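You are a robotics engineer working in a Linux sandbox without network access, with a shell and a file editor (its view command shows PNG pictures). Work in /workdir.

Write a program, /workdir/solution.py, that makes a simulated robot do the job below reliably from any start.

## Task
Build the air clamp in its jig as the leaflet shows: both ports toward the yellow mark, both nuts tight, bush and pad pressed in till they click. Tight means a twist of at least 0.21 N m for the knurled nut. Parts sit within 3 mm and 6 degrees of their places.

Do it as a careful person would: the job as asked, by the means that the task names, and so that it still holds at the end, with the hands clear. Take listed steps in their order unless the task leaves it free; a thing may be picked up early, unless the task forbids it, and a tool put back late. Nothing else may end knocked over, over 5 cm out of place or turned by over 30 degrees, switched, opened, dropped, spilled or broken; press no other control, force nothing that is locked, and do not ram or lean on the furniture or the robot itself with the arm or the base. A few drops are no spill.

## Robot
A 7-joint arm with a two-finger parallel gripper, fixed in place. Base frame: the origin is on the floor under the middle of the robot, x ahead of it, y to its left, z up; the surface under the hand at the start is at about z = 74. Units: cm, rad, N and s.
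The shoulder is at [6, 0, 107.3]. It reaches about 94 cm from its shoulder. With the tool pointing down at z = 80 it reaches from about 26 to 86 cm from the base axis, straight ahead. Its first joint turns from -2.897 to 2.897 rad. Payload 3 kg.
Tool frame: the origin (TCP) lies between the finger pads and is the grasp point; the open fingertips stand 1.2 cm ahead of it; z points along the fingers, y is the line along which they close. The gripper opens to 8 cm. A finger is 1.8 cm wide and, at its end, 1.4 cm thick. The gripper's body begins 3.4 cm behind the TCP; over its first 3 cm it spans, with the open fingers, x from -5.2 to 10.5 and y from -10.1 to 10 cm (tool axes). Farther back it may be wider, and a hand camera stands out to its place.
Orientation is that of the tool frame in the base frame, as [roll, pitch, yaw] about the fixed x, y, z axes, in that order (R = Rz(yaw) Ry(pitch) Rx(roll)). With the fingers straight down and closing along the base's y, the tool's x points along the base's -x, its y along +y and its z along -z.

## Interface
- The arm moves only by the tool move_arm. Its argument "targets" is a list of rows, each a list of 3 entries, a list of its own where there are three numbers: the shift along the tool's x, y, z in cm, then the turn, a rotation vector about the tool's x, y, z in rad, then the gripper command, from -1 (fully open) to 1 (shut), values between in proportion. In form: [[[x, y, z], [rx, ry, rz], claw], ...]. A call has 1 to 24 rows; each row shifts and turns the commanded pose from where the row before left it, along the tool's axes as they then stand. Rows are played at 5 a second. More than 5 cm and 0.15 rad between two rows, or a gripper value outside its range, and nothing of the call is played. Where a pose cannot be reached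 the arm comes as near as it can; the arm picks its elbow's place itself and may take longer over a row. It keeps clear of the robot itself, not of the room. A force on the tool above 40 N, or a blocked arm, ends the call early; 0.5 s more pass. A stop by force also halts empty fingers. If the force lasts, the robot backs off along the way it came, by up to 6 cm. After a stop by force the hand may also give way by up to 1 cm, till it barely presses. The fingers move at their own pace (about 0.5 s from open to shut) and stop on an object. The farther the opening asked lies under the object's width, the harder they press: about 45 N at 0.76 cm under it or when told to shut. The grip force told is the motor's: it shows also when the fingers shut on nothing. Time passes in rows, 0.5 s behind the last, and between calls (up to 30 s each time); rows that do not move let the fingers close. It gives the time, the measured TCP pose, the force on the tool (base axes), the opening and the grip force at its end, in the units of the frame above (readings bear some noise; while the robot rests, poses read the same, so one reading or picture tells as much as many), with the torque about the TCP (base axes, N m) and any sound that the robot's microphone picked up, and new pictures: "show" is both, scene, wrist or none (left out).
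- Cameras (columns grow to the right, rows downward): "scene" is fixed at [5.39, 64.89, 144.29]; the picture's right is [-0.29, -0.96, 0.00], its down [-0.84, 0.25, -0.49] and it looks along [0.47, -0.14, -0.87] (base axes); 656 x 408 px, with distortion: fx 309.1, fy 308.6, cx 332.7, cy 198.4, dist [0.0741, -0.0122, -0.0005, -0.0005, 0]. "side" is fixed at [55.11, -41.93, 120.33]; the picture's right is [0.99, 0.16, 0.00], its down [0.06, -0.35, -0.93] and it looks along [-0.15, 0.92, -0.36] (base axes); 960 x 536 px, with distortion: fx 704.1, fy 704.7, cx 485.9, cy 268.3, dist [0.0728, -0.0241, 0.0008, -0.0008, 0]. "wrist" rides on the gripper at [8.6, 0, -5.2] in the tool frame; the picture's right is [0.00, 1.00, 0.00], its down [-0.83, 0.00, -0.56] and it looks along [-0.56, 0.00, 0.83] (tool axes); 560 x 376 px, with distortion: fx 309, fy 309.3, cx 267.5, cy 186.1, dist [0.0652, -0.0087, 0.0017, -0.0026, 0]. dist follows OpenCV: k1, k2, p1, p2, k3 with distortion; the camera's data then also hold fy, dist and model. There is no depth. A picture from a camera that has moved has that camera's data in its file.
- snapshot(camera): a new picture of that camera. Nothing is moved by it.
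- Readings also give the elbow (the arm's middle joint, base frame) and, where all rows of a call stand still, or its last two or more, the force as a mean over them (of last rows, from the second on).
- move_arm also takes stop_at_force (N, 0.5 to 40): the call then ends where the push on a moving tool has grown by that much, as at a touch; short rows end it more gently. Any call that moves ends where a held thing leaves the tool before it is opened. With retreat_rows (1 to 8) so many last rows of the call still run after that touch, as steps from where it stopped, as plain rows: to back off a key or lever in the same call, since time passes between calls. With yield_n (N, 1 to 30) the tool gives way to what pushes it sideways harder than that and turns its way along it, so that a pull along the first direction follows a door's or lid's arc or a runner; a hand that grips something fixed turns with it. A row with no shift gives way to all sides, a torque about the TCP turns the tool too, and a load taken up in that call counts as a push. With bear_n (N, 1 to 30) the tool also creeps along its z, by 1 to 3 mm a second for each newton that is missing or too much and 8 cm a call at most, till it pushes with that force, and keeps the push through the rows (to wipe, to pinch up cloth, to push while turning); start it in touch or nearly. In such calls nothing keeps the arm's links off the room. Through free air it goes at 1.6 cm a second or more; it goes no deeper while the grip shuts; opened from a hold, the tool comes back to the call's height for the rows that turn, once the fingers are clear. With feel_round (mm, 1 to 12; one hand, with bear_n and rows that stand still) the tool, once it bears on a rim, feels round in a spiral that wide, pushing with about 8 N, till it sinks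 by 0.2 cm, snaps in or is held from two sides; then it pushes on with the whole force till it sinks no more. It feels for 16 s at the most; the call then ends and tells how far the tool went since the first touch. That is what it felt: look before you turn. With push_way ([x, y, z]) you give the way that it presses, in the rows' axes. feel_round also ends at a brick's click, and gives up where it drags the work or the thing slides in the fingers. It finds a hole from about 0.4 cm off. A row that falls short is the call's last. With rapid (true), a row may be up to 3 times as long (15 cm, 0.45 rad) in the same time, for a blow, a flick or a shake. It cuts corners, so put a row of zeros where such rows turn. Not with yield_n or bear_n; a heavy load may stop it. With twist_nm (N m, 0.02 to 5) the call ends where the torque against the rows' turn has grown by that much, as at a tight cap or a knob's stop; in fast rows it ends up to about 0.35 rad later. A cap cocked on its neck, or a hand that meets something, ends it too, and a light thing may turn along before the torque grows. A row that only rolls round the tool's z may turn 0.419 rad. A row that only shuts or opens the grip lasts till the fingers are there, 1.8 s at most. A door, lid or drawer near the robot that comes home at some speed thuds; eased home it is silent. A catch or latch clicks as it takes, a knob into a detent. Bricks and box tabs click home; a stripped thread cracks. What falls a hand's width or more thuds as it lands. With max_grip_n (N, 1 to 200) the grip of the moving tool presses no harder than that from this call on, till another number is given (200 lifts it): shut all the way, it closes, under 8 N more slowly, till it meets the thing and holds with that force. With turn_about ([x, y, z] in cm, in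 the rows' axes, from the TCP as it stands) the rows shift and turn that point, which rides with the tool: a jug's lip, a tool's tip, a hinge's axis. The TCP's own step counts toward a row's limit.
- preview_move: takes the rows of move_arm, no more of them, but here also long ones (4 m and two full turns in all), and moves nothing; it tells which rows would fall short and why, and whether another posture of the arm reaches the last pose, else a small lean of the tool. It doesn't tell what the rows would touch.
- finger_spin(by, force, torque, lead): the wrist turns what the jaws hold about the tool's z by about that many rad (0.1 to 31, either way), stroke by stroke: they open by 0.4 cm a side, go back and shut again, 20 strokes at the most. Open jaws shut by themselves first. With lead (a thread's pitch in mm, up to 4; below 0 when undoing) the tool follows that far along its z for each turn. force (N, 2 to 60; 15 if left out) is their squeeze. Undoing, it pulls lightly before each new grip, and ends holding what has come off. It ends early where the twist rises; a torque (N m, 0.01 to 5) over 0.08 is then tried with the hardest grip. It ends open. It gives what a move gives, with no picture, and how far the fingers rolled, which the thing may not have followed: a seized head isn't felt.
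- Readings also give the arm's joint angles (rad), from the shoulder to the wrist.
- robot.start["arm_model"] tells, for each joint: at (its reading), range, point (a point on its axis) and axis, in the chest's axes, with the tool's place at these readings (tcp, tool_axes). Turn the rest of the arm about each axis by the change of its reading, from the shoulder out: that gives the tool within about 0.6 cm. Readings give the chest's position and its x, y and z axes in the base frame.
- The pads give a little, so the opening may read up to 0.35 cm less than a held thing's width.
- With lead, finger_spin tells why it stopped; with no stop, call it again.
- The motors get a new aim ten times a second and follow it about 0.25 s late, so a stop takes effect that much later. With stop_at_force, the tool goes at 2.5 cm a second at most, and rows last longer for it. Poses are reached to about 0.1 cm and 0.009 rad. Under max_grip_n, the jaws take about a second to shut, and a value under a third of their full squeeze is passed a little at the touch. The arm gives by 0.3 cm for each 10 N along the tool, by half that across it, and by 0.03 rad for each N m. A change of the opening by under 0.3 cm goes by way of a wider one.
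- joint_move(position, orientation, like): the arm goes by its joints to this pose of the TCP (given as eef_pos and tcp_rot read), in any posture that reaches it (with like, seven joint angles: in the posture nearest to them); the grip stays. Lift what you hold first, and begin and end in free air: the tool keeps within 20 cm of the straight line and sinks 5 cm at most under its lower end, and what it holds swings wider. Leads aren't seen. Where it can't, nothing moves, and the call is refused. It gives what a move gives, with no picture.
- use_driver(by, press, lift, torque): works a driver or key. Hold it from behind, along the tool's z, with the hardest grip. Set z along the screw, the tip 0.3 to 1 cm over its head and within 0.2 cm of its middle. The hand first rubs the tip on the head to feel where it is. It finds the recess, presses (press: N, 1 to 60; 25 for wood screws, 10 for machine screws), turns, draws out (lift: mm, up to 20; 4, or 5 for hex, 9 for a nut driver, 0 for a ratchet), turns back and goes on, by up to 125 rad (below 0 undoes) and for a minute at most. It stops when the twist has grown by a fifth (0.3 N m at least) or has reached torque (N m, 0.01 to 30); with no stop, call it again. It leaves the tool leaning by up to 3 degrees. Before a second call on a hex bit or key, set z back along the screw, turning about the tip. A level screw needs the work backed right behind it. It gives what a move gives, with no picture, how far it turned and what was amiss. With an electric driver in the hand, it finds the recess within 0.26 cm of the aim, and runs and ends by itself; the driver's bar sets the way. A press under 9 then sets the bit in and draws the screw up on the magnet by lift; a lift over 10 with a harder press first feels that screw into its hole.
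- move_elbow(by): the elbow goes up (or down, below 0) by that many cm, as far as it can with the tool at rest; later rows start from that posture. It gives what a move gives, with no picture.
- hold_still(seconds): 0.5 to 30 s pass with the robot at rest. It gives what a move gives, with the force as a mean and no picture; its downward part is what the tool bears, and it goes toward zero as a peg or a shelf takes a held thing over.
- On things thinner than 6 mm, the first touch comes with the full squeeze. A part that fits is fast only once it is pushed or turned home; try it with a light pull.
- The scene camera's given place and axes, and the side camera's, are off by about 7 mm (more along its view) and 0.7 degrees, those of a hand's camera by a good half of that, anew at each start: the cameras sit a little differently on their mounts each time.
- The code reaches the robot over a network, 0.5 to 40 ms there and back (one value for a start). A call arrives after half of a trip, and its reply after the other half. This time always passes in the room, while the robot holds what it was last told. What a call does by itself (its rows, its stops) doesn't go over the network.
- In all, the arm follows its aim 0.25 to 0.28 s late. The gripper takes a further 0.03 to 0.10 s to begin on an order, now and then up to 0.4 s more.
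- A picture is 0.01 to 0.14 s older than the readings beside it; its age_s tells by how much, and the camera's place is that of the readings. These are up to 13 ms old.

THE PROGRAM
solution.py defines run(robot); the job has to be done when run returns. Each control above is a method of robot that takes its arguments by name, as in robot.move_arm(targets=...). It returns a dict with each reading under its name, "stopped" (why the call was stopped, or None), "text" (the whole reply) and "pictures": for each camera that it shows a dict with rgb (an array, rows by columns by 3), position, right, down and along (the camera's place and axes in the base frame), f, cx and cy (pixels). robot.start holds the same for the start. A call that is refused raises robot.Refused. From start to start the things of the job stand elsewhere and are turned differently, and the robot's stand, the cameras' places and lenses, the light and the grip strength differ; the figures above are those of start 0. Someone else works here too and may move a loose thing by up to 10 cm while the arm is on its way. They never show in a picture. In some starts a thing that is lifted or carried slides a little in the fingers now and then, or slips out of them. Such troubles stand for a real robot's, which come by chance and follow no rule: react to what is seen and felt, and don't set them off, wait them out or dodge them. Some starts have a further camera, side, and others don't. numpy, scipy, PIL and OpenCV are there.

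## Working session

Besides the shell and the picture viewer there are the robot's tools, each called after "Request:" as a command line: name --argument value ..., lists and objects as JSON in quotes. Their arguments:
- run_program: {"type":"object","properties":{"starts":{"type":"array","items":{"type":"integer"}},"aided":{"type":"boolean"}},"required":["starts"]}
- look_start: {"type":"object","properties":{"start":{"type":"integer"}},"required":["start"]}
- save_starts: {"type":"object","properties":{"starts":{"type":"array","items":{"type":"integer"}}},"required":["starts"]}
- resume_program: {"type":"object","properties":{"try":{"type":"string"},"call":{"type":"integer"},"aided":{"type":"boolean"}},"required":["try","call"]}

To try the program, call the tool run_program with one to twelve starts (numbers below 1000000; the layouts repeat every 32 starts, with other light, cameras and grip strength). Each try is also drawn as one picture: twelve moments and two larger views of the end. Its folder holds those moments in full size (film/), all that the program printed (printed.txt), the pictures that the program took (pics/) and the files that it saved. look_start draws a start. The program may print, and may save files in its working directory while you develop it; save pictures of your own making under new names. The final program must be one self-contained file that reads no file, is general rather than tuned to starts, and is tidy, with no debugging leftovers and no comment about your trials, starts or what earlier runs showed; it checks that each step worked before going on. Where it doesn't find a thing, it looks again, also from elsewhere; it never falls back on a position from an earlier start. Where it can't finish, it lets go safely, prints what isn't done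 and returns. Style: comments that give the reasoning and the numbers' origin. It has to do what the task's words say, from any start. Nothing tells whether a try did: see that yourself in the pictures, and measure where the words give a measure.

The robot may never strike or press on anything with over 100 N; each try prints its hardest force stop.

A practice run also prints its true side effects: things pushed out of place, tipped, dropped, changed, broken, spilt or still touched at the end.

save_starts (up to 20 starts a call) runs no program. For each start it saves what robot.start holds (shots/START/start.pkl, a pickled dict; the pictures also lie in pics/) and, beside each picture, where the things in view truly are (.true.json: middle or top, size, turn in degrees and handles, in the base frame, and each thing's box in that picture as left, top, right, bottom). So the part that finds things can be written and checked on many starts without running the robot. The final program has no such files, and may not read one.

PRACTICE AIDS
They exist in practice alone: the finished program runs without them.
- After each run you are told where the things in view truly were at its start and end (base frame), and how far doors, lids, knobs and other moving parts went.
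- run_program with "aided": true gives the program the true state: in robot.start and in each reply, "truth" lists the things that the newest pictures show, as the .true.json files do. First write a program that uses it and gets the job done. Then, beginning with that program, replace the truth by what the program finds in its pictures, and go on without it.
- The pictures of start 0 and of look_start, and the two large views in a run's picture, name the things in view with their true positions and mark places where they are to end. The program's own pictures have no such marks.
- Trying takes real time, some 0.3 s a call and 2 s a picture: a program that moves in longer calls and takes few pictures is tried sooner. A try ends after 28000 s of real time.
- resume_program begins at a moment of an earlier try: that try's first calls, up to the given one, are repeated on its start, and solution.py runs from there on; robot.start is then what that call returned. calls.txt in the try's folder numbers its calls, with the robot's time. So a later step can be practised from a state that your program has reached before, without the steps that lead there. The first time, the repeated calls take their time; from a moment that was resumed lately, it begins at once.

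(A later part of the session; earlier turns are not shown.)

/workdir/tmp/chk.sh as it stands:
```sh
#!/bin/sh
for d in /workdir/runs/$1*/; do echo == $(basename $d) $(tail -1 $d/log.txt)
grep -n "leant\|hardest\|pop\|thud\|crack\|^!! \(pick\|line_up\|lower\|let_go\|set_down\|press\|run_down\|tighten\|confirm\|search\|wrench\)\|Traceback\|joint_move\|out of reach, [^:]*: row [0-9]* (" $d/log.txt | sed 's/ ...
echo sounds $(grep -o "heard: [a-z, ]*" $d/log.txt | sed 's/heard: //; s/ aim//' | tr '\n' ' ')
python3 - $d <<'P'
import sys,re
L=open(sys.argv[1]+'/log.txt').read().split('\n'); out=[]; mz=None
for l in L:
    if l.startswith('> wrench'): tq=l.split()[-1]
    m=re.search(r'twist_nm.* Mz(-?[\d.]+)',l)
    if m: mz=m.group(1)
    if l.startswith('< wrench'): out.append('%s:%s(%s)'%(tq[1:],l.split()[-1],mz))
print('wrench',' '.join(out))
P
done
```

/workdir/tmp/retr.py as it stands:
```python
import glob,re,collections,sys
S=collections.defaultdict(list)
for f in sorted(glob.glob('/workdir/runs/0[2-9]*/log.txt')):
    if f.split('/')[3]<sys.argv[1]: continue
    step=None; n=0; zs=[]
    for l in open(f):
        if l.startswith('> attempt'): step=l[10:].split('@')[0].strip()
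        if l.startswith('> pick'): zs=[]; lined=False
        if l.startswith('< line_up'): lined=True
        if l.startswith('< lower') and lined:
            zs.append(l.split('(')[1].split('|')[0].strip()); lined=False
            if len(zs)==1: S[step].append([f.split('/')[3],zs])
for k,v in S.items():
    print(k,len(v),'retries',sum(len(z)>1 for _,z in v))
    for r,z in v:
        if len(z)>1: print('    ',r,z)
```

Request:
run_program --starts '[94,95,96,97,98,99,100,101,102,103]'

```text
start 94: the program ran to its end; ended at 1110 s after 534 calls; force stops 0; side effects: none; picture: runs/037_start94/film.png
truly, at the start (base frame, cm): rear end block middle [48.3, 68.6, 80.6], turned -56.0 degrees; buffer ring middle [51.2, 29.3, 74.4], turned -55.0 degrees; cylinder barrel middle [39.5, 59.3, 78.0], turned -39.0 degrees; piston rod middle [28.8, 68.9, 80.3], turned -118.0 degrees; stroke spacer middle [64.2, 51.9, 75.0], turned -14.0 degrees; buffer ring middle [25.2, 49.2, 74.4], turned -64.0 degrees; front end block middle [72.2, 33.9, 75.3], turned 60.0 degrees; flat washer middle [56.5, 60.1, 76.0], turned -36.0 degrees; flat washer middle [60.1, 57.5, 76.0], turned -36.0 degrees; rod bush middle [25.8, 58.7, 75.1], turned 103.0 degrees; pressure pad middle [30.1, 45.5, 75.0], turned 180.0 degrees; knurled nut middle [59.6, 36.0, 74.9], turned 11.0 degrees; knurled nut middle [51.0, 17.9, 74.9], turned 143.0 degrees
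truly, at the end (base frame, cm): rear end block middle [49.2, 48.5, 81.6], turned -45.0 degrees; buffer ring middle [49.8, 49.1, 78.0], turned 108.0 degrees; cylinder barrel middle [49.8, 49.1, 81.0], turned -57.0 degrees; piston rod middle [49.8, 49.1, 84.7], turned -144.0 degrees; stroke spacer middle [49.8, 49.0, 81.0], turned -61.0 degrees; buffer ring middle [49.8, 49.0, 82.4], turned -91.0 degrees; front end block middle [49.2, 48.5, 85.7], turned -45.0 degrees; flat washer middle [46.7, 52.2, 87.2], turned -24.0 degrees; flat washer middle [52.9, 45.9, 87.2], turned -15.0 degrees; rod bush middle [49.8, 49.1, 86.8], turned 79.0 degrees; pressure pad middle [49.8, 49.1, 91.0], turned 166.0 degrees; knurled nut middle [46.7, 52.2, 88.3], turned 55.0 degrees; knurled nut middle [52.9, 46.0, 88.3], turned -78.0 degrees; washer holder middle [58.3, 58.8, 75.2], turned -36.0 degrees; leaflet middle [69.3, 74.5, 87.3], turned -42.0 degrees

start 95: the program ran to its end; ended at 1112 s after 531 calls; force stops 0; side effects: none; picture: runs/037_start95/film.png
truly, at the start (base frame, cm): rear end block middle [66.1, 10.2, 80.6], turned 117.0 degrees; buffer ring middle [53.7, 0.6, 74.4], turned -107.0 degrees; cylinder barrel middle [50.4, -21.1, 78.0], turned -70.0 degrees; piston rod middle [79.7, -0.9, 80.3], turned 116.0 degrees; stroke spacer middle [52.0, -32.1, 75.0], turned 60.0 degrees; buffer ring middle [68.2, -1.6, 74.4], turned -88.0 degrees; front end block middle [62.5, -39.2, 75.3], turned -118.0 degrees; flat washer middle [75.1, -10.8, 76.0], turned -66.0 degrees; flat washer middle [76.9, -14.8, 76.0], turned -66.0 degrees; rod bush middle [48.0, -43.8, 75.1], turned 73.0 degrees; pressure pad middle [47.2, -37.9, 75.0],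 turned 7.0 degrees; knurled nut middle [78.1, -44.1, 74.9], turned 67.0 degrees; knurled nut middle [81.6, -28.3, 74.9], turned -68.0 degrees
truly, at the end (base frame, cm): rear end block middle [64.1, -15.5, 81.6], turned -90.0 degrees; buffer ring middle [64.9, -15.5, 78.0], turned -145.0 degrees; cylinder barrel middle [64.9, -15.5, 81.0], turned -44.0 degrees; piston rod middle [64.9, -15.6, 84.7], turned 105.0 degrees; stroke spacer middle [64.9, -15.6, 81.0], turned 84.0 degrees; buffer ring middle [64.9, -15.6, 82.4], turned -149.0 degrees; front end block middle [64.1, -15.5, 85.7], turned -90.0 degrees; flat washer middle [64.9, -20.0, 87.2], turned 180.0 degrees; flat washer middle [64.9, -11.2, 87.2], turned -163.0 degrees; rod bush middle [64.9, -15.5, 86.8], turned 151.0 degrees; pressure pad middle [64.9, -15.6, 91.0], turned 37.0 degrees; knurled nut middle [65.0, -19.9, 88.3], turned 54.0 degrees; knurled nut middle [65.0, -11.1, 88.3], turned 12.0 degrees; washer holder middle [76.0, -12.8, 75.2], turned -66.0 degrees; leaflet middle [96.5, -25.3, 87.3], turned -92.0 degrees

start 96: the program ran to its end; ended at 1297 s after 625 calls; force stops 0; side effects: none; picture: runs/037_start96/film.png
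truly, at the start (base frame, cm): rear end block middle [32.3, 65.2, 80.6], turned 78.0 degrees; buffer ring middle [38.7, 57.0, 74.4], turned 3.0 degrees; cylinder barrel middle [41.4, 29.5, 78.0], turned -158.0 degrees; piston rod middle [21.5, 51.7, 80.3], turned 136.0 degrees; stroke spacer middle [60.7, 27.0, 75.0], turned -82.0 degrees; buffer ring middle [47.9, 55.6, 74.4], turned 137.0 degrees; front end block middle [65.3, 32.6, 75.3], turned 131.0 degrees; flat washer middle [56.0, 53.6, 76.0], turned -69.0 degrees; flat washer middle [57.6, 49.5, 76.0], turned -69.0 degrees; rod bush middle [31.0, 51.1, 75.1], turned 93.0 degrees; pressure pad middle [80.5, 37.9, 75.0], turned 173.0 degrees; knurled nut middle [61.2, 43.3, 74.9], turned 20.0 degrees; knurled nut middle [71.7, 38.6, 74.9], turned 58.0 degrees; washer holder middle [56.8, 51.5, 75.2], turned -69.0 degrees
truly, at the end (base frame, cm): rear end block middle [49.2, 41.5, 81.6], turned -45.0 degrees; buffer ring middle [49.8, 42.1, 78.0], turned -9.0 degrees; cylinder barrel middle [49.8, 42.1, 81.0], turned -155.0 degrees; piston rod middle [49.8, 42.1, 84.7], turned 106.0 degrees; stroke spacer middle [49.8, 42.1, 81.0], turned -35.0 degrees; buffer ring middle [49.8, 42.1, 82.4], turned -42.0 degrees; front end block middle [49.2, 41.5, 85.7], turned -45.0 degrees; flat washer middle [46.7, 45.2, 87.2], turned -75.0 degrees; flat washer middle [52.9, 39.0, 87.2], turned -177.0 degrees; rod bush middle [49.8, 42.1, 86.8], turned 77.0 degrees; pressure pad middle [49.8, 42.1, 91.0], turned -142.0 degrees; knurled nut middle [53.0, 39.0, 88.3], turned 20.0 degrees; knurled nut middle [46.7, 45.2, 88.3], turned 145.0 degrees; washer holder middle [56.8, 51.5, 75.2], turned -69.0 degrees; leaflet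 middle [71.8, 64.5, 87.3], turned -44.0 degrees
first ring: stopped on the way: stopped in row 2: the held thing left the tool; the commanded pose is now the measured one.

start 97: the program ran to its end; ended at 1074 s after 515 calls; force stops 0; side effects: none; picture: runs/037_start97/film.png
truly, at the start (base frame, cm): rear end block middle [39.3, 56.8, 80.6], turned 148.0 degrees; buffer ring middle [38.5, 40.8, 74.4], turned 61.0 degrees; cylinder barrel middle [54.6, 54.9, 78.0], turned -102.0 degrees; piston rod middle [23.9, 49.4, 80.3], turned -35.0 degrees; stroke spacer middle [30.7, 35.0, 75.0], turned -144.0 degrees; buffer ring middle [50.0, 13.0, 74.4], turned -154.0 degrees; front end block middle [75.7, 31.4, 75.3], turned -66.0 degrees; flat washer middle [65.5, 43.6, 76.0], turned -43.0 degrees; flat washer middle [68.7, 40.6, 76.0], turned -43.0 degrees; rod bush middle [43.1, 27.9, 75.1], turned -107.0 degrees; pressure pad middle [38.4, 31.9, 75.0], turned 140.0 degrees; knurled nut middle [70.0, 23.6, 74.9], turned -53.0 degrees; knurled nut middle [74.5, 11.7, 74.9], turned -99.0 degrees
truly, at the end (base frame, cm): rear end block middle [56.3, 34.4, 81.6], turned -46.0 degrees; buffer ring middle [56.9, 34.9, 82.4], turned 47.0 degrees; cylinder barrel middle [56.9, 34.9, 81.0], turned -114.0 degrees; piston rod middle [56.9, 34.9, 84.7], turned -70.0 degrees; stroke spacer middle [56.9, 34.9, 81.0], turned -170.0 degrees; buffer ring middle [56.9, 35.0, 78.0], turned 19.0 degrees; front end block middle [56.3, 34.4, 85.7], turned -46.0 degrees; flat washer middle [60.0, 31.8, 87.2], turned -137.0 degrees; flat washer middle [53.8, 38.1, 87.2], turned 71.0 degrees; rod bush middle [56.9, 34.9, 86.8], turned -104.0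 degrees; pressure pad middle [56.9, 34.9, 91.0], turned 131.0 degrees; knurled nut middle [60.0, 31.8, 88.3], turned 29.0 degrees; knurled nut middle [53.9, 38.1, 88.3], turned -6.0 degrees; washer holder middle [67.1, 42.1, 75.2], turned -43.0 degrees; leaflet middle [87.2, 47.7, 87.3], turned -46.0 degrees

start 98: the program ran to its end; ended at 1008 s after 470 calls; force stops 0; side effects: none; picture: runs/037_start98/film.png
truly, at the start (base frame, cm): rear end block middle [40.9, 68.0, 80.6], turned -42.0 degrees; buffer ring middle [51.8, 25.8, 74.4], turned -60.0 degrees; cylinder barrel middle [51.5, 59.4, 78.0], turned -4.0 degrees; piston rod middle [34.6, 36.5, 80.3], turned 99.0 degrees; stroke spacer middle [50.4, 33.1, 75.0], turned 48.0 degrees; buffer ring middle [27.9, 47.1, 74.4], turned -91.0 degrees; front end block middle [66.9, 11.7, 75.3], turned -143.0 degrees; flat washer middle [63.6, 50.6, 76.0], turned -45.0 degrees; flat washer middle [66.7, 47.5, 76.0], turned -45.0 degrees; rod bush middle [37.9, 53.6, 75.1], turned -79.0 degrees; pressure pad middle [73.2, 24.1, 75.0], turned 25.0 degrees; knurled nut middle [75.2, 34.1, 74.9], turned 78.0 degrees; knurled nut middle [63.2, 25.4, 74.9], turned 92.0 degrees
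truly, at the end (base frame, cm): rear end block middle [56.3, 41.4, 81.6], turned -45.0 degrees; buffer ring middle [57.0, 41.9, 82.4], turned -49.0 degrees; cylinder barrel middle [56.9, 42.0, 81.0], turned -16.0 degrees; piston rod middle [56.9, 42.0, 84.7], turned 80.0 degrees; stroke spacer middle [57.0, 41.9, 81.0], turned 41.0 degrees; buffer ring middle [56.9, 42.0, 78.0], turned 82.0 degrees; front end block middle [56.3, 41.4, 85.7], turned -45.0 degrees; flat washer middle [60.0, 38.8, 87.2], turned -174.0 degrees; flat washer middle [53.8, 45.1, 87.2], turned -135.0 degrees; rod bush middle [56.9, 42.0, 86.8], turned -101.0 degrees; pressure pad middle [56.9, 42.0, 91.0], turned 41.0 degrees; knurled nut middle [60.0, 38.9, 88.3], turned 172.0 degrees; knurled nut middle [53.8, 45.1, 88.3], turned 178.0 degrees; washer holder middle [65.2, 49.0, 75.2], turned -45.0 degrees; leaflet middle [72.3, 70.4, 87.3], turned -42.0 degrees

start 99: the program ran to its end; ended at 1112 s after 528 calls; force stops 0; side effects: none; picture: runs/037_start99/film.png
truly, at the start (base frame, cm): rear end block middle [35.8, 67.1, 80.6], turned 110.0 degrees; buffer ring middle [21.2, 49.7, 74.4], turned 77.0 degrees; cylinder barrel middle [50.9, 58.9, 78.0], turned -6.0 degrees; piston rod middle [22.8, 63.0, 80.3], turned 112.0 degrees; stroke spacer middle [55.0, 26.5, 75.0], turned -91.0 degrees; buffer ring middle [34.2, 40.2, 74.4], turned 66.0 degrees; front end block middle [59.7, 9.8, 75.3], turned 49.0 degrees; flat washer middle [62.9, 47.8, 76.0], turned -64.0 degrees; flat washer middle [64.8, 43.9, 76.0], turned -64.0 degrees; rod bush middle [21.3, 40.3, 75.1], turned 148.0 degrees; pressure pad middle [35.5, 47.9, 75.0], turned -172.0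 degrees; knurled nut middle [42.1, 19.7, 74.9], turned -173.0 degrees; knurled nut middle [44.7, 29.7, 74.9], turned 61.0 degrees
truly, at the end (base frame, cm): rear end block middle [49.2, 41.5, 81.6], turned -45.0 degrees; buffer ring middle [49.8, 42.1, 82.4], turned 61.0 degrees; cylinder barrel middle [49.8, 42.1, 81.0], turned -19.0 degrees; piston rod middle [49.8, 42.1, 84.7], turned 77.0 degrees; stroke spacer middle [49.8, 42.1, 81.0], turned -64.0 degrees; buffer ring middle [49.8, 42.1, 78.0], turned 92.0 degrees; front end block middle [49.2, 41.4, 85.7], turned -45.0 degrees; flat washer middle [46.7, 45.2, 87.2], turned -62.0 degrees; flat washer middle [52.9, 39.0, 87.2], turned -38.0 degrees; rod bush middle [49.8, 42.1, 86.8], turned 123.0 degrees; pressure pad middle [49.8, 42.1, 91.0], turned 164.0 degrees; knurled nut middle [52.9, 39.0, 88.3], turned -67.0 degrees; knurled nut middle [46.7, 45.2, 88.3], turned 117.0 degrees; washer holder middle [63.7, 45.9, 75.2], turned -64.0 degrees; leaflet middle [73.5, 62.3, 87.3], turned -49.0 degrees
truly, parts that move: top tool cabinet drawer slides from 0 (shut) to 375 (open) mm: 0 at the start, 0 to 0 on the way, 0 at the end
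second ring: the ring is not where it was.

start 100: the program ran to its end; ended at 1156 s after 563 calls; force stops 0; side effects: none; picture: runs/037_start100/film.png
truly, at the start (base frame, cm): rear end block middle [31.3, 54.7, 80.6], turned 64.0 degrees; buffer ring middle [43.6, 65.7, 74.4], turned -85.0 degrees; cylinder barrel middle [41.4, 32.1, 78.0], turned -27.0 degrees; piston rod middle [45.9, 57.4, 80.3], turned -59.0 degrees; stroke spacer middle [51.7, 8.5, 75.0], turned 64.0 degrees; buffer ring middle [52.4, 59.8, 74.4], turned -169.0 degrees; front end block middle [71.6, 31.5, 75.3], turned -80.0 degrees; flat washer middle [59.4, 49.2, 76.0], turned -53.0 degrees; flat washer middle [62.1, 45.7, 76.0], turned -53.0 degrees; rod bush middle [78.9, 37.0, 75.1], turned -53.0 degrees; pressure pad middle [53.0, 20.4, 75.0], turned -44.0 degrees; knurled nut middle [69.8, 19.3, 74.9], turned 7.0 degrees; knurled nut middle [70.1, 45.6, 74.9], turned 131.0 degrees
truly, at the end (base frame, cm): rear end block middle [52.8, 37.9, 81.6], turned -45.0 degrees; buffer ring middle [53.4, 38.4, 82.4], turned -115.0 degrees; cylinder barrel middle [53.4, 38.4, 81.0], turned -29.0 degrees; piston rod middle [53.4, 38.4, 84.7], turned -87.0 degrees; stroke spacer middle [53.4, 38.4, 81.0], turned 109.0 degrees; buffer ring middle [53.4, 38.5, 78.0], turned -107.0 degrees; front end block middle [52.8, 37.8, 85.7], turned -45.0 degrees; flat washer middle [50.3, 41.6, 87.2], turned -69.0 degrees; flat washer middle [56.5, 35.3, 87.2], turned -165.0 degrees; rod bush middle [53.4, 38.4, 86.8], turned -8.0 degrees; pressure pad middle [53.4, 38.4, 91.0], turned -37.0 degrees; knurled nut middle [50.3, 41.6, 88.3], turned 102.0 degrees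; knurled nut middle [56.5, 35.4, 88.3], turned -124.0 degrees; washer holder middle [60.8, 47.5, 75.2], turned -53.0 degrees; leaflet middle [73.9, 61.6, 87.3], turned -45.0 degrees

start 101: the program ran to its end; ended at 1213 s after 581 calls; force stops 0; side effects: none; picture: runs/037_start101/film.png
truly, at the start (base frame, cm): rear end block middle [42.1, 42.5, 80.6], turned -44.0 degrees; buffer ring middle [42.9, 29.3, 74.4], turned -127.0 degrees; cylinder barrel middle [43.6, 57.6, 78.0], turned -68.0 degrees; piston rod middle [52.5, 24.1, 80.3], turned -111.0 degrees; stroke spacer middle [60.0, 51.2, 75.0], turned 61.0 degrees; buffer ring middle [51.0, 11.8, 74.4], turned 163.0 degrees; front end block middle [79.2, 27.2, 75.3], turned -135.0 degrees; flat washer middle [66.2, 40.1, 76.0], turned -45.0 degrees; flat washer middle [69.4, 37.0, 76.0], turned -45.0 degrees; rod bush middle [70.2, 19.7, 75.1], turned -35.0 degrees; pressure pad middle [84.1, 19.6, 75.0], turned -48.0 degrees; knurled nut middle [56.8, 16.3, 74.9], turned 92.0 degrees; knurled nut middle [64.7, 7.9, 74.9], turned 33.0 degrees
truly, at the end (base frame, cm): rear end block middle [59.9, 30.8, 81.6], turned -45.0 degrees; buffer ring middle [60.5, 31.4, 82.4], turned -134.0 degrees; cylinder barrel middle [60.5, 31.4, 81.0], turned -83.0 degrees; piston rod middle [60.5, 31.4, 84.7], turned -103.0 degrees; stroke spacer middle [60.5, 31.4, 81.0], turned 69.0 degrees; buffer ring middle [60.5, 31.4, 78.0], turned -136.0 degrees; front end block middle [59.9, 30.8, 85.7], turned -45.0 degrees; flat washer middle [63.6, 28.3, 87.2], turned -152.0 degrees; flat washer middle [57.4, 34.5, 87.2], turned -135.0 degrees; rod bush middle [60.5, 31.4, 86.8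], turned -31.0 degrees; pressure pad middle [60.5, 31.4, 91.0], turned -22.0 degrees; knurled nut middle [63.6, 28.3, 88.3], turned -169.0 degrees; knurled nut middle [57.3, 34.5, 88.3], turned 141.0 degrees; washer holder middle [67.8, 38.5, 75.2], turned -45.0 degrees; leaflet middle [78.4, 53.3, 87.3], turned -43.0 degrees
truly, parts that move: top tool cabinet drawer slides from 0 (shut) to 375 (open) mm: 0 at the start, 0 to 0 on the way, 0 at the end
rear block: stopped on the way: stopped in row 8: the held thing left the tool; the commanded pose is now the measured one.
barrel: stopped on the way: stopped in row 7: the held thing left the tool; the commanded pose is now the measured one.

start 102: the program ran to its end; ended at 1187 s after 548 calls; force stops 0; side effects: none; picture: runs/037_start102/film.png
truly, at the start (base frame, cm): rear end block middle [31.1, 64.1, 80.6], turned -1.0 degrees; buffer ring middle [56.7, 45.5, 74.4], turned 166.0 degrees; cylinder barrel middle [37.8, 53.6, 78.0], turned 53.0 degrees; piston rod middle [28.1, 43.5, 80.3], turned 100.0 degrees; stroke spacer middle [55.3, 20.2, 75.0], turned 79.0 degrees; buffer ring middle [63.2, 51.9, 74.4], turned -135.0 degrees; front end block middle [81.0, 36.1, 75.3], turned -171.0 degrees; flat washer middle [50.6, 56.6, 76.0], turned -21.0 degrees; flat washer middle [54.7, 55.0, 76.0], turned -21.0 degrees; rod bush middle [39.6, 34.2, 75.1], turned 173.0 degrees; pressure pad middle [72.3, 31.1, 75.0], turned -36.0 degrees; knurled nut middle [40.9, 26.7, 74.9], turned 4.0 degrees; knurled nut middle [64.0, 26.2, 74.9], turned -84.0 degrees
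truly, at the end (base frame, cm): rear end block middle [45.7, 45.0, 81.6], turned -45.0 degrees; buffer ring middle [46.3, 45.6, 78.0], turned -149.0 degrees; cylinder barrel middle [46.3, 45.6, 81.0], turned 44.0 degrees; piston rod middle [46.3, 45.6, 84.7], turned 86.0 degrees; stroke spacer middle [46.3, 45.6, 81.0], turned 112.0 degrees; buffer ring middle [46.3, 45.6, 82.4], turned -99.0 degrees; front end block middle [45.8, 45.0, 85.7], turned -45.0 degrees; flat washer middle [49.4, 42.5, 87.2], turned -20.0 degrees; flat washer middle [43.3, 48.7, 87.2], turned -108.0 degrees; rod bush middle [46.4, 45.6, 86.8], turned 178.0 degrees; pressure pad middle [46.3, 45.6, 91.0], turned -20.0 degrees; knurled nut middle [43.2, 48.7, 88.3], turned 84.0 degrees; knurled nut middle [49.4, 42.5, 88.3], turned 17.0 degrees; washer holder middle [52.6, 55.8, 75.2], turned -21.0 degrees; leaflet middle [66.8, 68.6, 87.3], turned -42.0 degrees
first ring: the arm touched something on its way to the ring.

start 103: the program ran to its end; ended at 1229 s after 567 calls; force stops 0; side effects: none; picture: runs/037_start103/film.png
truly, at the start (base frame, cm): rear end block middle [37.3, 60.6, 80.6], turned -105.0 degrees; buffer ring middle [51.8, 25.4, 74.4], turned -147.0 degrees; cylinder barrel middle [48.2, 19.9, 78.0], turned 151.0 degrees; piston rod middle [22.5, 42.2, 80.3], turned -86.0 degrees; stroke spacer middle [65.0, 30.0, 75.0], turned -143.0 degrees; buffer ring middle [30.4, 34.9, 74.4], turned -149.0 degrees; front end block middle [69.3, 14.8, 75.3], turned 137.0 degrees; flat washer middle [56.3, 49.6, 76.0], turned -33.0 degrees; flat washer middle [60.0, 47.2, 76.0], turned -33.0 degrees; rod bush middle [40.7, 18.9, 75.1],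 turned 54.0 degrees; pressure pad middle [79.7, 33.3, 75.0], turned 136.0 degrees; knurled nut middle [41.5, 29.4, 74.9], turned 119.0 degrees; knurled nut middle [61.6, 25.6, 74.9], turned -4.0 degrees
truly, at the end (base frame, cm): rear end block middle [52.8, 37.9, 81.6], turned -45.0 degrees; buffer ring middle [53.4, 38.5, 82.4], turned -168.0 degrees; cylinder barrel middle [53.4, 38.5, 81.0], turned 176.0 degrees; piston rod middle [53.4, 38.5, 84.7], turned -119.0 degrees; stroke spacer middle [53.4, 38.5, 81.0], turned -158.0 degrees; buffer ring middle [53.5, 38.5, 78.0], turned 65.0 degrees; front end block middle [52.8, 37.9, 85.7], turned -45.0 degrees; flat washer middle [56.5, 35.4, 87.2], turned 35.0 degrees; flat washer middle [50.3, 41.6, 87.2], turned -8.0 degrees; rod bush middle [53.4, 38.5, 86.8], turned 60.0 degrees; pressure pad middle [53.4, 38.5, 91.0], turned 153.0 degrees; knurled nut middle [50.3, 41.6, 88.3], turned 175.0 degrees; knurled nut middle [56.5, 35.4, 88.3], turned 111.0 degrees; washer holder middle [58.1, 48.6, 75.2], turned -34.0 degrees; leaflet middle [68.2, 59.4, 87.3], turned -43.0 degrees
room round the jig: the washer has tipped in the fingers.
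first ring: stopped on the way: stopped in row 13: the held thing left the tool; the commanded pose is now the measured one.
front block: the front block is not where it was.
```

```bash
cd /workdir; ls runs | tail -12; tmp/chk.sh 037; python3 tmp/retr.py 037
```

```text
036_start92
036_start93
037_start100
037_start101
037_start102
037_start103
037_start94
037_start95
037_start96
037_start97
037_start98
037_start99
== 037_start100 cpu 69 calls 563 views 118
133: #63 t179 joint_move 0 -> -1.15 -11.04 109.01 h1.47 Mz0.00 op 3.37 
sounds snap snap
wrench .15:inf(-0.07) .15:inf(-0.03) .15:inf(-0.02) .15:inf(0.06) .15:inf(0.01) .15:inf(0.03) .15:inf(0.00) .15:inf(0.01) .15:inf(0.01) .15:0.89(-0.06) .15:0.04(-0.03) .15:0.01(-0.07) .30:0.22(-0.13) .30:0.41(-0.12) .30:0.22(-0.14) .30:0.08(-0.04) .30:0.24(-0.05) .30:0.02(-0.17) .22:0.25(-0.13) .22:0.02(-0.16)
== 037_start101 cpu 90 calls 581 views 131
37:!! line_up stopped on the way: stopped in row 8: the held thing left the tool; the commanded pose is now the measured one
156: #73 t199 joint_move 0 -> -3.30 -12.51 109.00 h1.31 Mz0.02 op 3.38 
169: #80 t217 move_arm 7 -> -30.33 6.54 99.11 op 0.01 heard: thud | stopped in row 7: the held thing left the tool; the commanded pose is now the meas
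170:!! line_up stopped on the way: stopped in row 7: the held thing left the tool; the commanded pose is now the measured one
sounds thud snap snap
wrench .15:inf(0.01) .15:inf(0.00) .15:inf(-0.03) .15:inf(0.01) .15:inf(0.04) .15:inf(0.01) .15:inf(0.00) .15:inf(0.01) .15:inf(0.05) .15:0.08(-0.10) .15:0.04(-0.08) .15:0.08(-0.06) .30:0.61(-0.11) .30:0.21(-0.12) .30:0.1(-0.10) .30:0.23(-0.11) .30:0.11(-0.10) .30:0.26(-0.11) .22:0.08(-0.12) .22:0.26(-0.16)
== 037_start102 cpu 84 calls 548 views 128
135: #60 t180 move_arm 21 {'stop_at_force': 6.0, 'show': 'wrist'} -> 18.16 3.42 80.91 op 3.97 out of reach, approached as far as the arm can: row 5 (r
136:!! pick the arm touched something on its way to the ring
144: #64 t190 joint_move 0 -> 14.64 -11.97 108.98 h1.35 Mz-0.01 op 3.97 
223: #100 t275 joint_move 0 -> 0.58 -10.86 108.94 h1.63 Mz0.00 op 3.43 
sounds snap snap
wrench .15:inf(0.00) .15:inf(0.00) .15:inf(0.00) .15:inf(0.01) .15:inf(0.03) .15:inf(-0.03) .15:inf(-0.01) .15:inf(-0.01) .15:inf(-0.03) .15:inf(0.05) .15:0.79(-0.07) .15:0.07(0.03) .30:0.53(-0.15) .30:0.16(-0.14) .30:0.04(-0.19) .30:0.17(-0.04)
== 037_start103 cpu 116 calls 567 views 145
37:!! pick the washer has tipped in the fingers
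134:!! set_down stopped on the way: stopped in row 13: the held thing left the tool; the commanded pose is now the measured one
209: #111 t327 joint_move 0 -> -1.19 -10.96 108.97 h1.47 Mz0.01 op 3.41 
397:!! pick the front block is not where it was
sounds snap snap
wrench .15:inf(-0.03) .15:inf(0.04) .15:inf(0.01) .15:inf(-0.07) .15:0.88(-0.01) .15:inf(0.07) .15:0.0(0.03) .15:0.48(-0.08) .30:0.02(-0.15) .30:0.58(-0.15) .30:0.03(-0.12) .30:0.08(-0.18)
== 037_start94 cpu 62 calls 534 views 117
104: #48 t143 joint_move 0 -> 0.90 -15.81 109.01 h1.62 Mz-0.01 op 3.37 
sounds snap snap
wrench .15:inf(-0.02) .15:inf(0.05) .15:inf(0.00) .15:inf(-0.01) .15:inf(-0.04) .15:inf(0.02) .15:0.55(-0.05) .15:inf(0.01) .15:0.03(-0.08) .15:inf(0.08) .15:0.02(-0.10) .15:0.74(-0.02) .30:0.04(0.05) .30:1.16(-0.01) .30:0.04(-0.03) .30:0.25(-0.14) .30:0.05(-0.06) .30:0.28(-0.17) .22:0.04(-0.13) .22:0.02(-0.02)
== 037_start95 cpu 70 calls 531 views 122
sounds snap snap
wrench .15:inf(-0.02) .15:inf(-0.02) .15:inf(0.00) .15:inf(-0.03) .15:inf(0.00) .15:inf(0.02) .15:0.35(-0.04) .15:0.93(-0.05) .30:0.09(-0.09) .30:0.37(-0.05) .30:0.03(-0.05) .30:0.26(-0.16) .30:0.03(-0.10) .30:0.29(-0.17) .22:0.01(-0.14) .22:0.29(-0.17)
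== 037_start96 cpu 95 calls 625 views 139
113: #55 t164 move_arm 7 -> 16.83 -14.22 92.41 op 0.00 heard: thud 
115:!! line_up stopped on the way: stopped in row 2: the held thing left the tool; the commanded pose is now the measured one
213: #104 t281 joint_move 0 -> -0.16 -10.73 108.99 h1.55 Mz-0.01 op 3.35 
sounds thud snap snap
wrench .15:inf(0.03) .15:inf(0.04) .15:inf(0.01) .15:inf(0.00) .15:inf(0.04) .15:inf(0.03) .15:inf(-0.01) .15:inf(0.03) .15:inf(0.07) .15:1.02(-0.03) .15:0.1(-0.04) .15:0.1(-0.01) .30:0.5(-0.11) .30:0.08(-0.15) .30:0.04(-0.18) .30:0.1(-0.12)
== 037_start97 cpu 65 calls 515 views 115
107: #51 t154 joint_move 0 -> -2.19 -11.60 109.03 h1.38 Mz0.00 op 3.34 
sounds snap snap
wrench .15:inf(0.01) .15:inf(0.02) .15:inf(0.00) .15:inf(-0.03) .15:inf(-0.04) .15:inf(0.03) .15:inf(0.02) .15:inf(0.01) .15:inf(0.07) .15:1.11(-0.06) .15:0.03(-0.08) .15:0.05(-0.04) .30:0.09(-0.03) .30:0.4(-0.10) .30:0.05(-0.15) .30:0.03(-0.02)
== 037_start98 cpu 66 calls 470 views 113
101: #46 t147 joint_move 0 -> -1.44 -15.97 108.94 h1.48 Mz0.02 op 3.43 
sounds snap snap
wrench .15:inf(0.02) .15:inf(0.01) .15:inf(-0.02) .15:inf(0.01) .15:inf(0.00) .15:inf(0.02) .15:inf(0.00) .15:inf(0.05) .15:0.37(0.08) .15:0.89(-0.07) .30:0.03(-0.03) .30:0.29(-0.08) .30:0.01(-0.04) .30:0.09(-0.15)
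== 037_start99 cpu 76 calls 528 views 121
125: #53 t160 joint_move 0 -> -0.26 -10.75 109.00 h1.55 Mz0.04 op 3.43 
257:!! pick the ring is not where it was
sounds snap snap
wrench .15:inf(0.03) .15:inf(0.01) .15:inf(-0.05) .15:inf(0.04) .15:inf(-0.02) .15:inf(0.05) .15:0.47(-0.05) .15:inf(0.05) .15:0.02(-0.08) .15:0.67(-0.02) .30:0.02(0.30) .30:0.95(-0.07) .30:0.04(0.05) .30:0.58(-0.02) .30:0.03(0.10) .30:0.07(-0.09)
rear block 10 retries 0
first ring 10 retries 1
     037_start99 ['0.06 0.00 77.99', '0.05 -0.04 77.59']
barrel 10 retries 0
piston 10 retries 0
spacer 10 retries 0
second ring 10 retries 0
front block 10 retries 0
bush 10 retries 0
first washer 10 retries 0
second washer 10 retries 4
     037_start100 ['4.44 -0.11 88.12', '4.28 -0.05 87.27']
     037_start95 ['4.38 -0.01 88.08', '4.39 -0.04 88.06', '4.34 -0.02 87.34']
     037_start97 ['4.36 -0.10 88.09', '4.37 -0.02 87.41']
     037_start98 ['4.38 0.09 88.07', '4.40 0.16 87.39']
first nut 10 retries 1
     037_start103 ['-4.40 -0.03 88.44', '-4.39 0.00 88.42', '-4.33 -0.06 88.43', '-4.35 0.11 88.44', '-4.44 -0.05 88.43', '-4.27 -0.01 88.44', '-4.47 0.07 88.46', '-4.36 -0.09 88.44', '-4.24 0.13 88.35']
second nut 10 retries 0
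pad 10 retries 1
     037_start96 ['0.12 -0.12 90.94', '0.08 -0.10 90.98', '0.14 -0.14 90.98', '0.24 -0.14 90.99', '0.01 -0.17 90.99', '0.16 -0.03 90.99', '-0.11 -0.02 89.94']
```

```bash
cd /workdir; L=runs/037_start103/log.txt; a=$(grep -n "attempt first nut" $L | head -1 | cut -d: -f1); sed -n "$a,+135p" $L | cut -c1-165 | grep -v "move_arm 3  ->"
```

```text
> attempt first nut @250
> pick nut 
   #251 t671 move_arm 2  -> 4.56 -0.13 93.33  F[ 0.  1. -0.]  op 2.93  aim[-0.03  0.04 -0.03]
   #252 t673 move_arm 6  -> -1.96 -15.04 93.26  F[-0.  0. -0.]  op 3.91  aim[-0.02  0.12  0.04]
   #253 t675 move_arm 10 {'show': 'wrist'} -> -2.02 -15.00 83.29  F[0. 0. 0.]  op 3.91  aim[0.04 0.09 0.01]
      fit v101/1 nut (-2.03 -14.91 74.00 | yaw 46.2 tilt 0.0 0.0) d[-0.03  0.04  0.  ] sup 0.85/1.00 
   #254 t680 move_arm 20 {'stop_at_force': 6.0, 'show': 'wrist'} -> -1.95 -14.99 76.34  F[0. 0. 0.]  op 3.91  aim[-0.08  0.08 -0.04]
      fit v102/2 nut (-2.02 -14.91 74.00 | yaw 46.2 tilt 0.0 0.0) d[ 0. -0.  0.] sup 0.83/1.00 
   #257 t684 move_arm 7 {'show': 'wrist'} -> -2.05 -14.95 79.32  F[-0.  0. -1.]  op 2.89  aim[-0.03  0.09 -0.05]
      fit v103/1 nut (-1.81 -15.23 77.17 | yaw 46.2 tilt -3.4 0.5) d[ 0.32  0.03 -0.17] sup 0.92/0.80 hand [0.36 0.04 2.15]
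      fit v103/1 nut (-2.05 -15.00 77.00 | yaw 46.2 tilt -0.0 0.1) d[-0.    0.04 -0.  ] sup 0.74/0.79 hand [0.04 0.04 2.32]
< pick held (-1.81 -15.23 77.17 | yaw 46.2 tilt -3.4 0.5) 
> line_up 91.20 rear block 
   #258 t687 move_arm 8  -> -1.96 -14.98 95.39  F[ 0.  0. -0.]  op 2.89  aim[-0.11  0.11 -0.02]
   #259 t691 move_arm 18  -> -4.54 -0.29 95.43  F[ 1.  0. -2.]  op 2.89  aim[-0.05  0.13 -0.06]
   #260 t693 move_arm 5 {'show': 'wrist'} -> -4.54 -0.30 93.39  F[-0.  1. -0.]  op 2.89  aim[-0.05  0.14 -0.02]
      fit v104/1 nut (-4.25 -0.10 91.28 | yaw 145.7 tilt -0.4 0.2) d[ 0.07  0.02 -0.05] sup 0.80/0.81 hand [0.43 0.06 2.1 ]
      fit v104/1 nut (-4.32 -0.15 91.23 | yaw 145.7 tilt 0.0 -0.0) d[-0.01 -0.    0.  ] sup 0.84/0.80 hand [0.35 0.03 2.15]
      fit v104/1 rear block (0.03 -0.04 75.00 | yaw -0.0 tilt 0.0 0.0) d[-0.03 -0.01  0.  ] sup 0.70/0.23 
< line_up held (-4.32 -0.15 91.23 | yaw 145.7 tilt 0.0 -0.0) 
> line_up 88.50 rear block 
   #261 t696 move_arm 12 {'stop_at_force': 6.0, 'show': 'wrist'} -> -4.60 -0.10 90.73  F[ 0.  0. -0.]  op 2.89  aim[ 0.01 -0.09 -0.06]
      fit v105/1 nut (-4.37 0.00 88.55 | yaw 145.7 tilt -1.0 1.0) d[-0.04  0.03  0.02] sup 0.84/0.80 hand [0.31 0.06 2.17]
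      fit v105/1 nut (-4.34 0.06 88.57 | yaw 145.7 tilt -0.0 -0.0) d[ 0.02  0.02 -0.  ] sup 0.82/0.81 hand [0.37 0.05 2.15]
      fit v105/2 rear block (0.04 -0.02 75.00 | yaw 0.1 tilt 0.0 0.0) d[0.02 0.01 0.  ] sup 0.71/0.27 
< line_up held (-4.33 -0.04 88.59 | yaw 145.7 tilt -0.0 -0.0) 
> lower 87.70 6.00 
   #263 t699 move_arm 8 {'stop_at_force': 6.0} -> -4.66 -0.19 90.60  F[-1. -0.  0.]  op 2.89 stopped in row 4: the force on the tool changed by as much as was asked;
< lower held (-4.40 -0.03 88.44 | yaw 145.7 tilt -0.0 -0.0) True
   #264 t700 move_arm 3 {'stop_at_force': 15.0} -> -4.62 -0.20 90.98  F[ 1. -0. -1.]  op 2.89  aim[ 0.02 -0.05 -0.01]
> line_up 88.50 rear block 
   #265 t701 move_arm 5 {'stop_at_force': 6.0, 'show': 'wrist'} -> -4.63 -0.10 90.72  F[-0. -0. -0.]  op 2.89  aim[ 0.02 -0.09 -0.05]
      fit v106/1 nut (-4.40 0.01 88.55 | yaw 145.7 tilt -0.9 0.9) d[-0.05  0.01  0.01] sup 0.84/0.80 hand [0.32 0.06 2.16]
      fit v106/1 nut (-4.38 0.07 88.56 | yaw 145.7 tilt -0.1 -0.1) d[ 0. -0. -0.] sup 0.85/0.81 hand [0.38 0.05 2.15]
      fit v106/3 rear block (0.04 -0.01 75.00 | yaw 0.2 tilt 0.0 0.0) d[0.01 0.01 0.  ] sup 0.78/0.27 
< line_up held (-4.39 -0.01 88.51 | yaw 145.7 tilt -0.1 -0.1) 
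> lower 87.70 7.00 
   #267 t704 move_arm 8 {'stop_at_force': 7.0} -> -4.64 -0.16 90.58  F[ 0. -0.  1.]  op 2.89 stopped in row 4: the force on the tool changed by as much as was asked;
< lower held (-4.39 0.00 88.42 | yaw 145.7 tilt -0.1 -0.1) True
   #268 t705 move_arm 3 {'stop_at_force': 15.0} -> -4.62 -0.18 90.98  F[ 0. -1. -0.]  op 2.89  aim[ 0.02 -0.07 -0.01]
> line_up 88.50 rear block 
   #269 t707 move_arm 5 {'stop_at_force': 6.0, 'show': 'wrist'} -> -4.65 -0.18 90.68  F[ 1.  0. -0.]  op 2.89  aim[ 0.08 -0.04 -0.01]
      fit v107/1 nut (-4.36 0.01 88.55 | yaw 145.8 tilt -2.2 1.0) d[ 0.04  0.01 -0.04] sup 0.93/0.78 hand [0.42 0.06 2.11]
      fit v107/1 nut (-4.39 -0.02 88.52 | yaw 145.7 tilt -0.1 -0.1) d[ 0.  0. -0.] sup 0.82/0.81 hand [0.38 0.05 2.15]
      fit v107/4 rear block (0.04 -0.01 75.00 | yaw 0.2 tilt 0.0 0.0) d[-0.  0.  0.] sup 0.77/0.26 
< line_up held (-4.35 -0.10 88.49 | yaw 145.7 tilt -0.1 -0.1) 
> lower 87.70 8.00 
   #273 t712 move_arm 8 {'stop_at_force': 8.0} -> -4.59 -0.23 90.59  F[-0. -1.  0.]  op 2.89 stopped in row 5: the force on the tool changed by as much as was asked;
< lower held (-4.33 -0.06 88.43 | yaw 145.7 tilt -0.1 -0.1) True
   #274 t713 move_arm 3 {'stop_at_force': 15.0} -> -4.61 -0.24 90.93  F[-0.  0. -0.]  op 2.89  aim[ 0.09 -0.02  0.03]
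> line_up 88.50 rear block 
   #275 t715 move_arm 6 {'stop_at_force': 6.0, 'show': 'wrist'} -> -4.71 -0.12 90.67  F[-0. -0. -1.]  op 2.89  aim[ 0.09 -0.   -0.  ]
      fit v108/1 nut (-4.46 -0.01 88.51 | yaw 145.7 tilt -1.4 1.2) d[-0.05  0.02  0.01] sup 0.86/0.80 hand [0.33 0.08 2.16]
      fit v108/1 nut (-4.46 0.04 88.51 | yaw 145.7 tilt -0.2 -0.1) d[-0. -0. -0.] sup 0.85/0.81 hand [0.38 0.05 2.15]
      fit v108/5 rear block (0.03 -0.01 75.00 | yaw 0.3 tilt 0.0 0.0) d[-0.01  0.    0.  ] sup 0.81/0.26 
< line_up held (-4.35 0.07 88.51 | yaw 145.7 tilt -0.2 -0.1) 
> lower 87.70 9.00 
   #277 t718 move_arm 8 {'stop_at_force': 9.0} -> -4.61 -0.05 90.60  F[ 0. -0.  0.]  op 2.89 stopped in row 5: the force on the tool changed by as much as was asked;
< lower held (-4.35 0.11 88.44 | yaw 145.7 tilt -0.2 -0.1) True
   #278 t719 move_arm 3 {'stop_at_force': 15.0} -> -4.69 -0.15 90.87  F[ 0.  0. -0.]  op 2.89  aim[0.13 0.02 0.09]
> line_up 88.50 rear block 
   #279 t721 move_arm 6 {'stop_at_force': 6.0, 'show': 'wrist'} -> -4.78 -0.25 90.64  F[-0. -1. -0.]  op 2.89  aim[ 0.12 -0.02  0.03]
      fit v109/1 nut (-4.59 -0.19 88.43 | yaw 145.7 tilt -1.0 1.3) d[-0.13  0.01  0.06] sup 0.82/0.80 hand [0.25 0.06 2.2 ]
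      fit v109/1 nut (-4.53 -0.09 88.48 | yaw 145.7 tilt -0.2 -0.1) d[-0.  0.  0.] sup 0.81/0.81 hand [0.37 0.05 2.15]
      fit v109/6 rear block (0.03 -0.01 75.00 | yaw 0.3 tilt 0.0 0.0) d[-0.  0.  0.] sup 0.79/0.26 
< line_up held (-4.43 -0.06 88.45 | yaw 145.7 tilt -0.2 -0.1) 
> lower 87.70 9.00 
   #281 t724 move_arm 8 {'stop_at_force': 9.0} -> -4.70 -0.22 90.59  F[-0.  0.  0.]  op 2.89 stopped in row 6: the force on the tool changed by as much as was asked;
< lower held (-4.44 -0.05 88.43 | yaw 145.8 tilt -0.3 -0.4) True
   #282 t725 move_arm 3 {'stop_at_force': 15.0} -> -4.66 -0.31 90.88  F[-1.  1. -1.]  op 2.89  aim[0.08 0.03 0.08]
> line_up 88.50 rear block 
   #283 t727 move_arm 6 {'stop_at_force': 6.0, 'show': 'wrist'} -> -4.58 -0.18 90.64  F[ 0.  0. -1.]  op 2.89  aim[0.06 0.01 0.03]
      fit v110/1 nut (-4.37 -0.09 88.46 | yaw 145.8 tilt -0.7 1.3) d[-0.06  0.01  0.02] sup 0.86/0.80 hand [0.31 0.06 2.17]
      fit v110/1 nut (-4.33 -0.03 88.48 | yaw 145.8 tilt 0.0 0.2) d[-0.  0.  0.] sup 0.84/0.81 hand [0.37 0.06 2.15]
      fit v110/7 rear block (0.04 -0.01 75.00 | yaw 0.3 tilt 0.0 0.0) d[ 0.01 -0.    0.  ] sup 0.73/0.27 
< line_up held (-4.26 -0.03 88.45 | yaw 145.8 tilt 0.0 0.2) 
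> lower 87.70 9.00 
   #287 t732 move_arm 8 {'stop_at_force': 9.0} -> -4.51 -0.16 90.60  F[-0.  0.  1.]  op 2.89 stopped in row 5: the force on the tool changed by as much as was asked;
< lower held (-4.27 -0.01 88.44 | yaw 145.8 tilt 0.0 0.2) True
   #288 t733 move_arm 3 {'stop_at_force': 15.0} -> -4.51 -0.17 90.88  F[-0.  0. -2.]  op 2.89  aim[ 0.09 -0.02  0.09]
> line_up 88.50 rear block 
   #289 t735 move_arm 6 {'stop_at_force': 6.0, 'show': 'wrist'} -> -4.76 -0.08 90.63  F[-0.  0. -0.]  op 2.89  aim[ 0.05 -0.06  0.04]
      fit v111/1 nut (-4.60 -0.05 88.40 | yaw 145.8 tilt -0.5 1.5) d[-0.15 -0.01  0.07] sup 0.82/0.80 hand [0.22 0.05 2.22]
      fit v111/1 nut (-4.54 0.07 88.47 | yaw 145.8 tilt 0.1 0.3) d[-0.02 -0.02  0.  ] sup 0.88/0.80 hand [0.35 0.04 2.15]
      fit v111/8 rear block (0.04 -0.01 75.00 | yaw 0.2 tilt 0.0 0.0) d[ 0. -0.  0.] sup 0.83/0.26 
< line_up held (-4.46 0.06 88.46 | yaw 145.8 tilt 0.1 0.3) 
> lower 87.70 9.00 
   #294 t742 move_arm 8 {'stop_at_force': 9.0} -> -4.69 -0.07 90.62  F[-0. -1.  0.]  op 2.89 stopped in row 5: the force on the tool changed by as much as was asked;
< lower held (-4.47 0.07 88.46 | yaw 145.8 tilt 0.1 0.4) True
   #295 t743 move_arm 3 {'stop_at_force': 15.0} -> -4.68 -0.07 90.87  F[ 0.  1. -0.]  op 2.89  aim[ 0.05 -0.04  0.1 ]
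> line_up 88.50 rear block 
   #296 t744 move_arm 6 {'stop_at_force': 6.0, 'show': 'wrist'} -> -4.65 -0.25 90.63  F[ 1.  1. -2.]  op 2.89  aim[ 0.11 -0.05  0.04]
      fit v112/1 nut (-4.50 -0.25 88.40 | yaw 145.8 tilt -1.0 1.8) d[-0.15  0.02  0.08] sup 0.81/0.79 hand [0.21 0.05 2.23]
      fit v112/1 nut (-4.41 -0.11 88.47 | yaw 145.8 tilt 0.1 0.4) d[ 0.01  0.02 -0.  ] sup 0.84/0.81 hand [0.37 0.05 2.15]
      fit v112/9 rear block (0.04 -0.00 75.00 | yaw 0.3 tilt 0.0 0.0) d[0. 0. 0.] sup 0.77/0.25 
< line_up held (-4.36 -0.13 88.47 | yaw 145.8 tilt 0.1 0.4) 
> lower 87.70 9.00 
   #298 t748 move_arm 8 {'stop_at_force': 9.0} -> -4.60 -0.23 90.60  F[-1. -1.  1.]  op 2.89 stopped in row 6: the force on the tool changed by as much as was asked;
< lower held (-4.36 -0.09 88.44 | yaw 145.8 tilt 0.1 0.4) True
   #299 t749 move_arm 3 {'stop_at_force': 15.0} -> -4.56 -0.28 90.90  F[-1. -0. -1.]  op 2.89  aim[ 0.08 -0.04  0.07]
> line_up 88.50 rear block 
   #300 t750 move_arm 6 {'stop_at_force': 6.0, 'show': 'wrist'} -> -4.72 0.00 90.61  F[-0. -1. -0.]  op 2.89  aim[ 0.18 -0.07  0.06]
      fit v113/1 nut (-4.44 0.23 88.49 | yaw 146.0 tilt -2.4 0.9) d[ 0.09 -0.   -0.05] sup 0.88/0.78 hand [0.45 0.05 2.1 ]
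      fit v113/1 nut (-4.48 0.16 88.45 | yaw 146.0 tilt 0.0 0.1) d[ 0.  0. -0.] sup 0.84/0.81 hand [0.37 0.06 2.15]
      fit v113/10 rear block (0.04 -0.00 75.00 | yaw 0.3 tilt 0.0 0.0) d[0. 0. 0.] sup 0.82/0.26 
< line_up held (-4.31 0.11 88.51 | yaw 146.0 tilt 0.0 0.1) 
> lower 87.70 9.00 
   #305 t757 move_arm 8 {'stop_at_force': 9.0} -> -4.48 -0.03 90.51  F[ 0. -1.  1.]  op 2.88 stopped in row 6: the force on the tool changed by as much as was asked;
< lower held (-4.24 0.13 88.35 | yaw 146.1 tilt 0.1 0.0) True
> run_down 
   #306 t759 move_arm 5 {'bear_n': 3.0} -> -4.51 -0.10 90.48  F[ 3. -0.  2.] h2.17 Mz0.01 op 2.89  aim[ 0.06 -0.01  0.03]
   #307 t761 move_arm 2  -> -4.59 0.01 90.35  F[ 0.  1. -1.]  op 3.79  aim[ 0.11 -0.04  0.16]
   #308 t763 move_arm 8 {'show': 'wrist'} -> -4.66 -0.01 90.28  F[ 1. -0.  0.]  op 3.79  aim[ 0.18 -0.02  0.23]
      fit v114/1 nut (-4.36 -0.02 88.15 | yaw 45.0 tilt 0.0 0.0) d[ 0.    0.   -0.19] sup 0.78/1.00 
```

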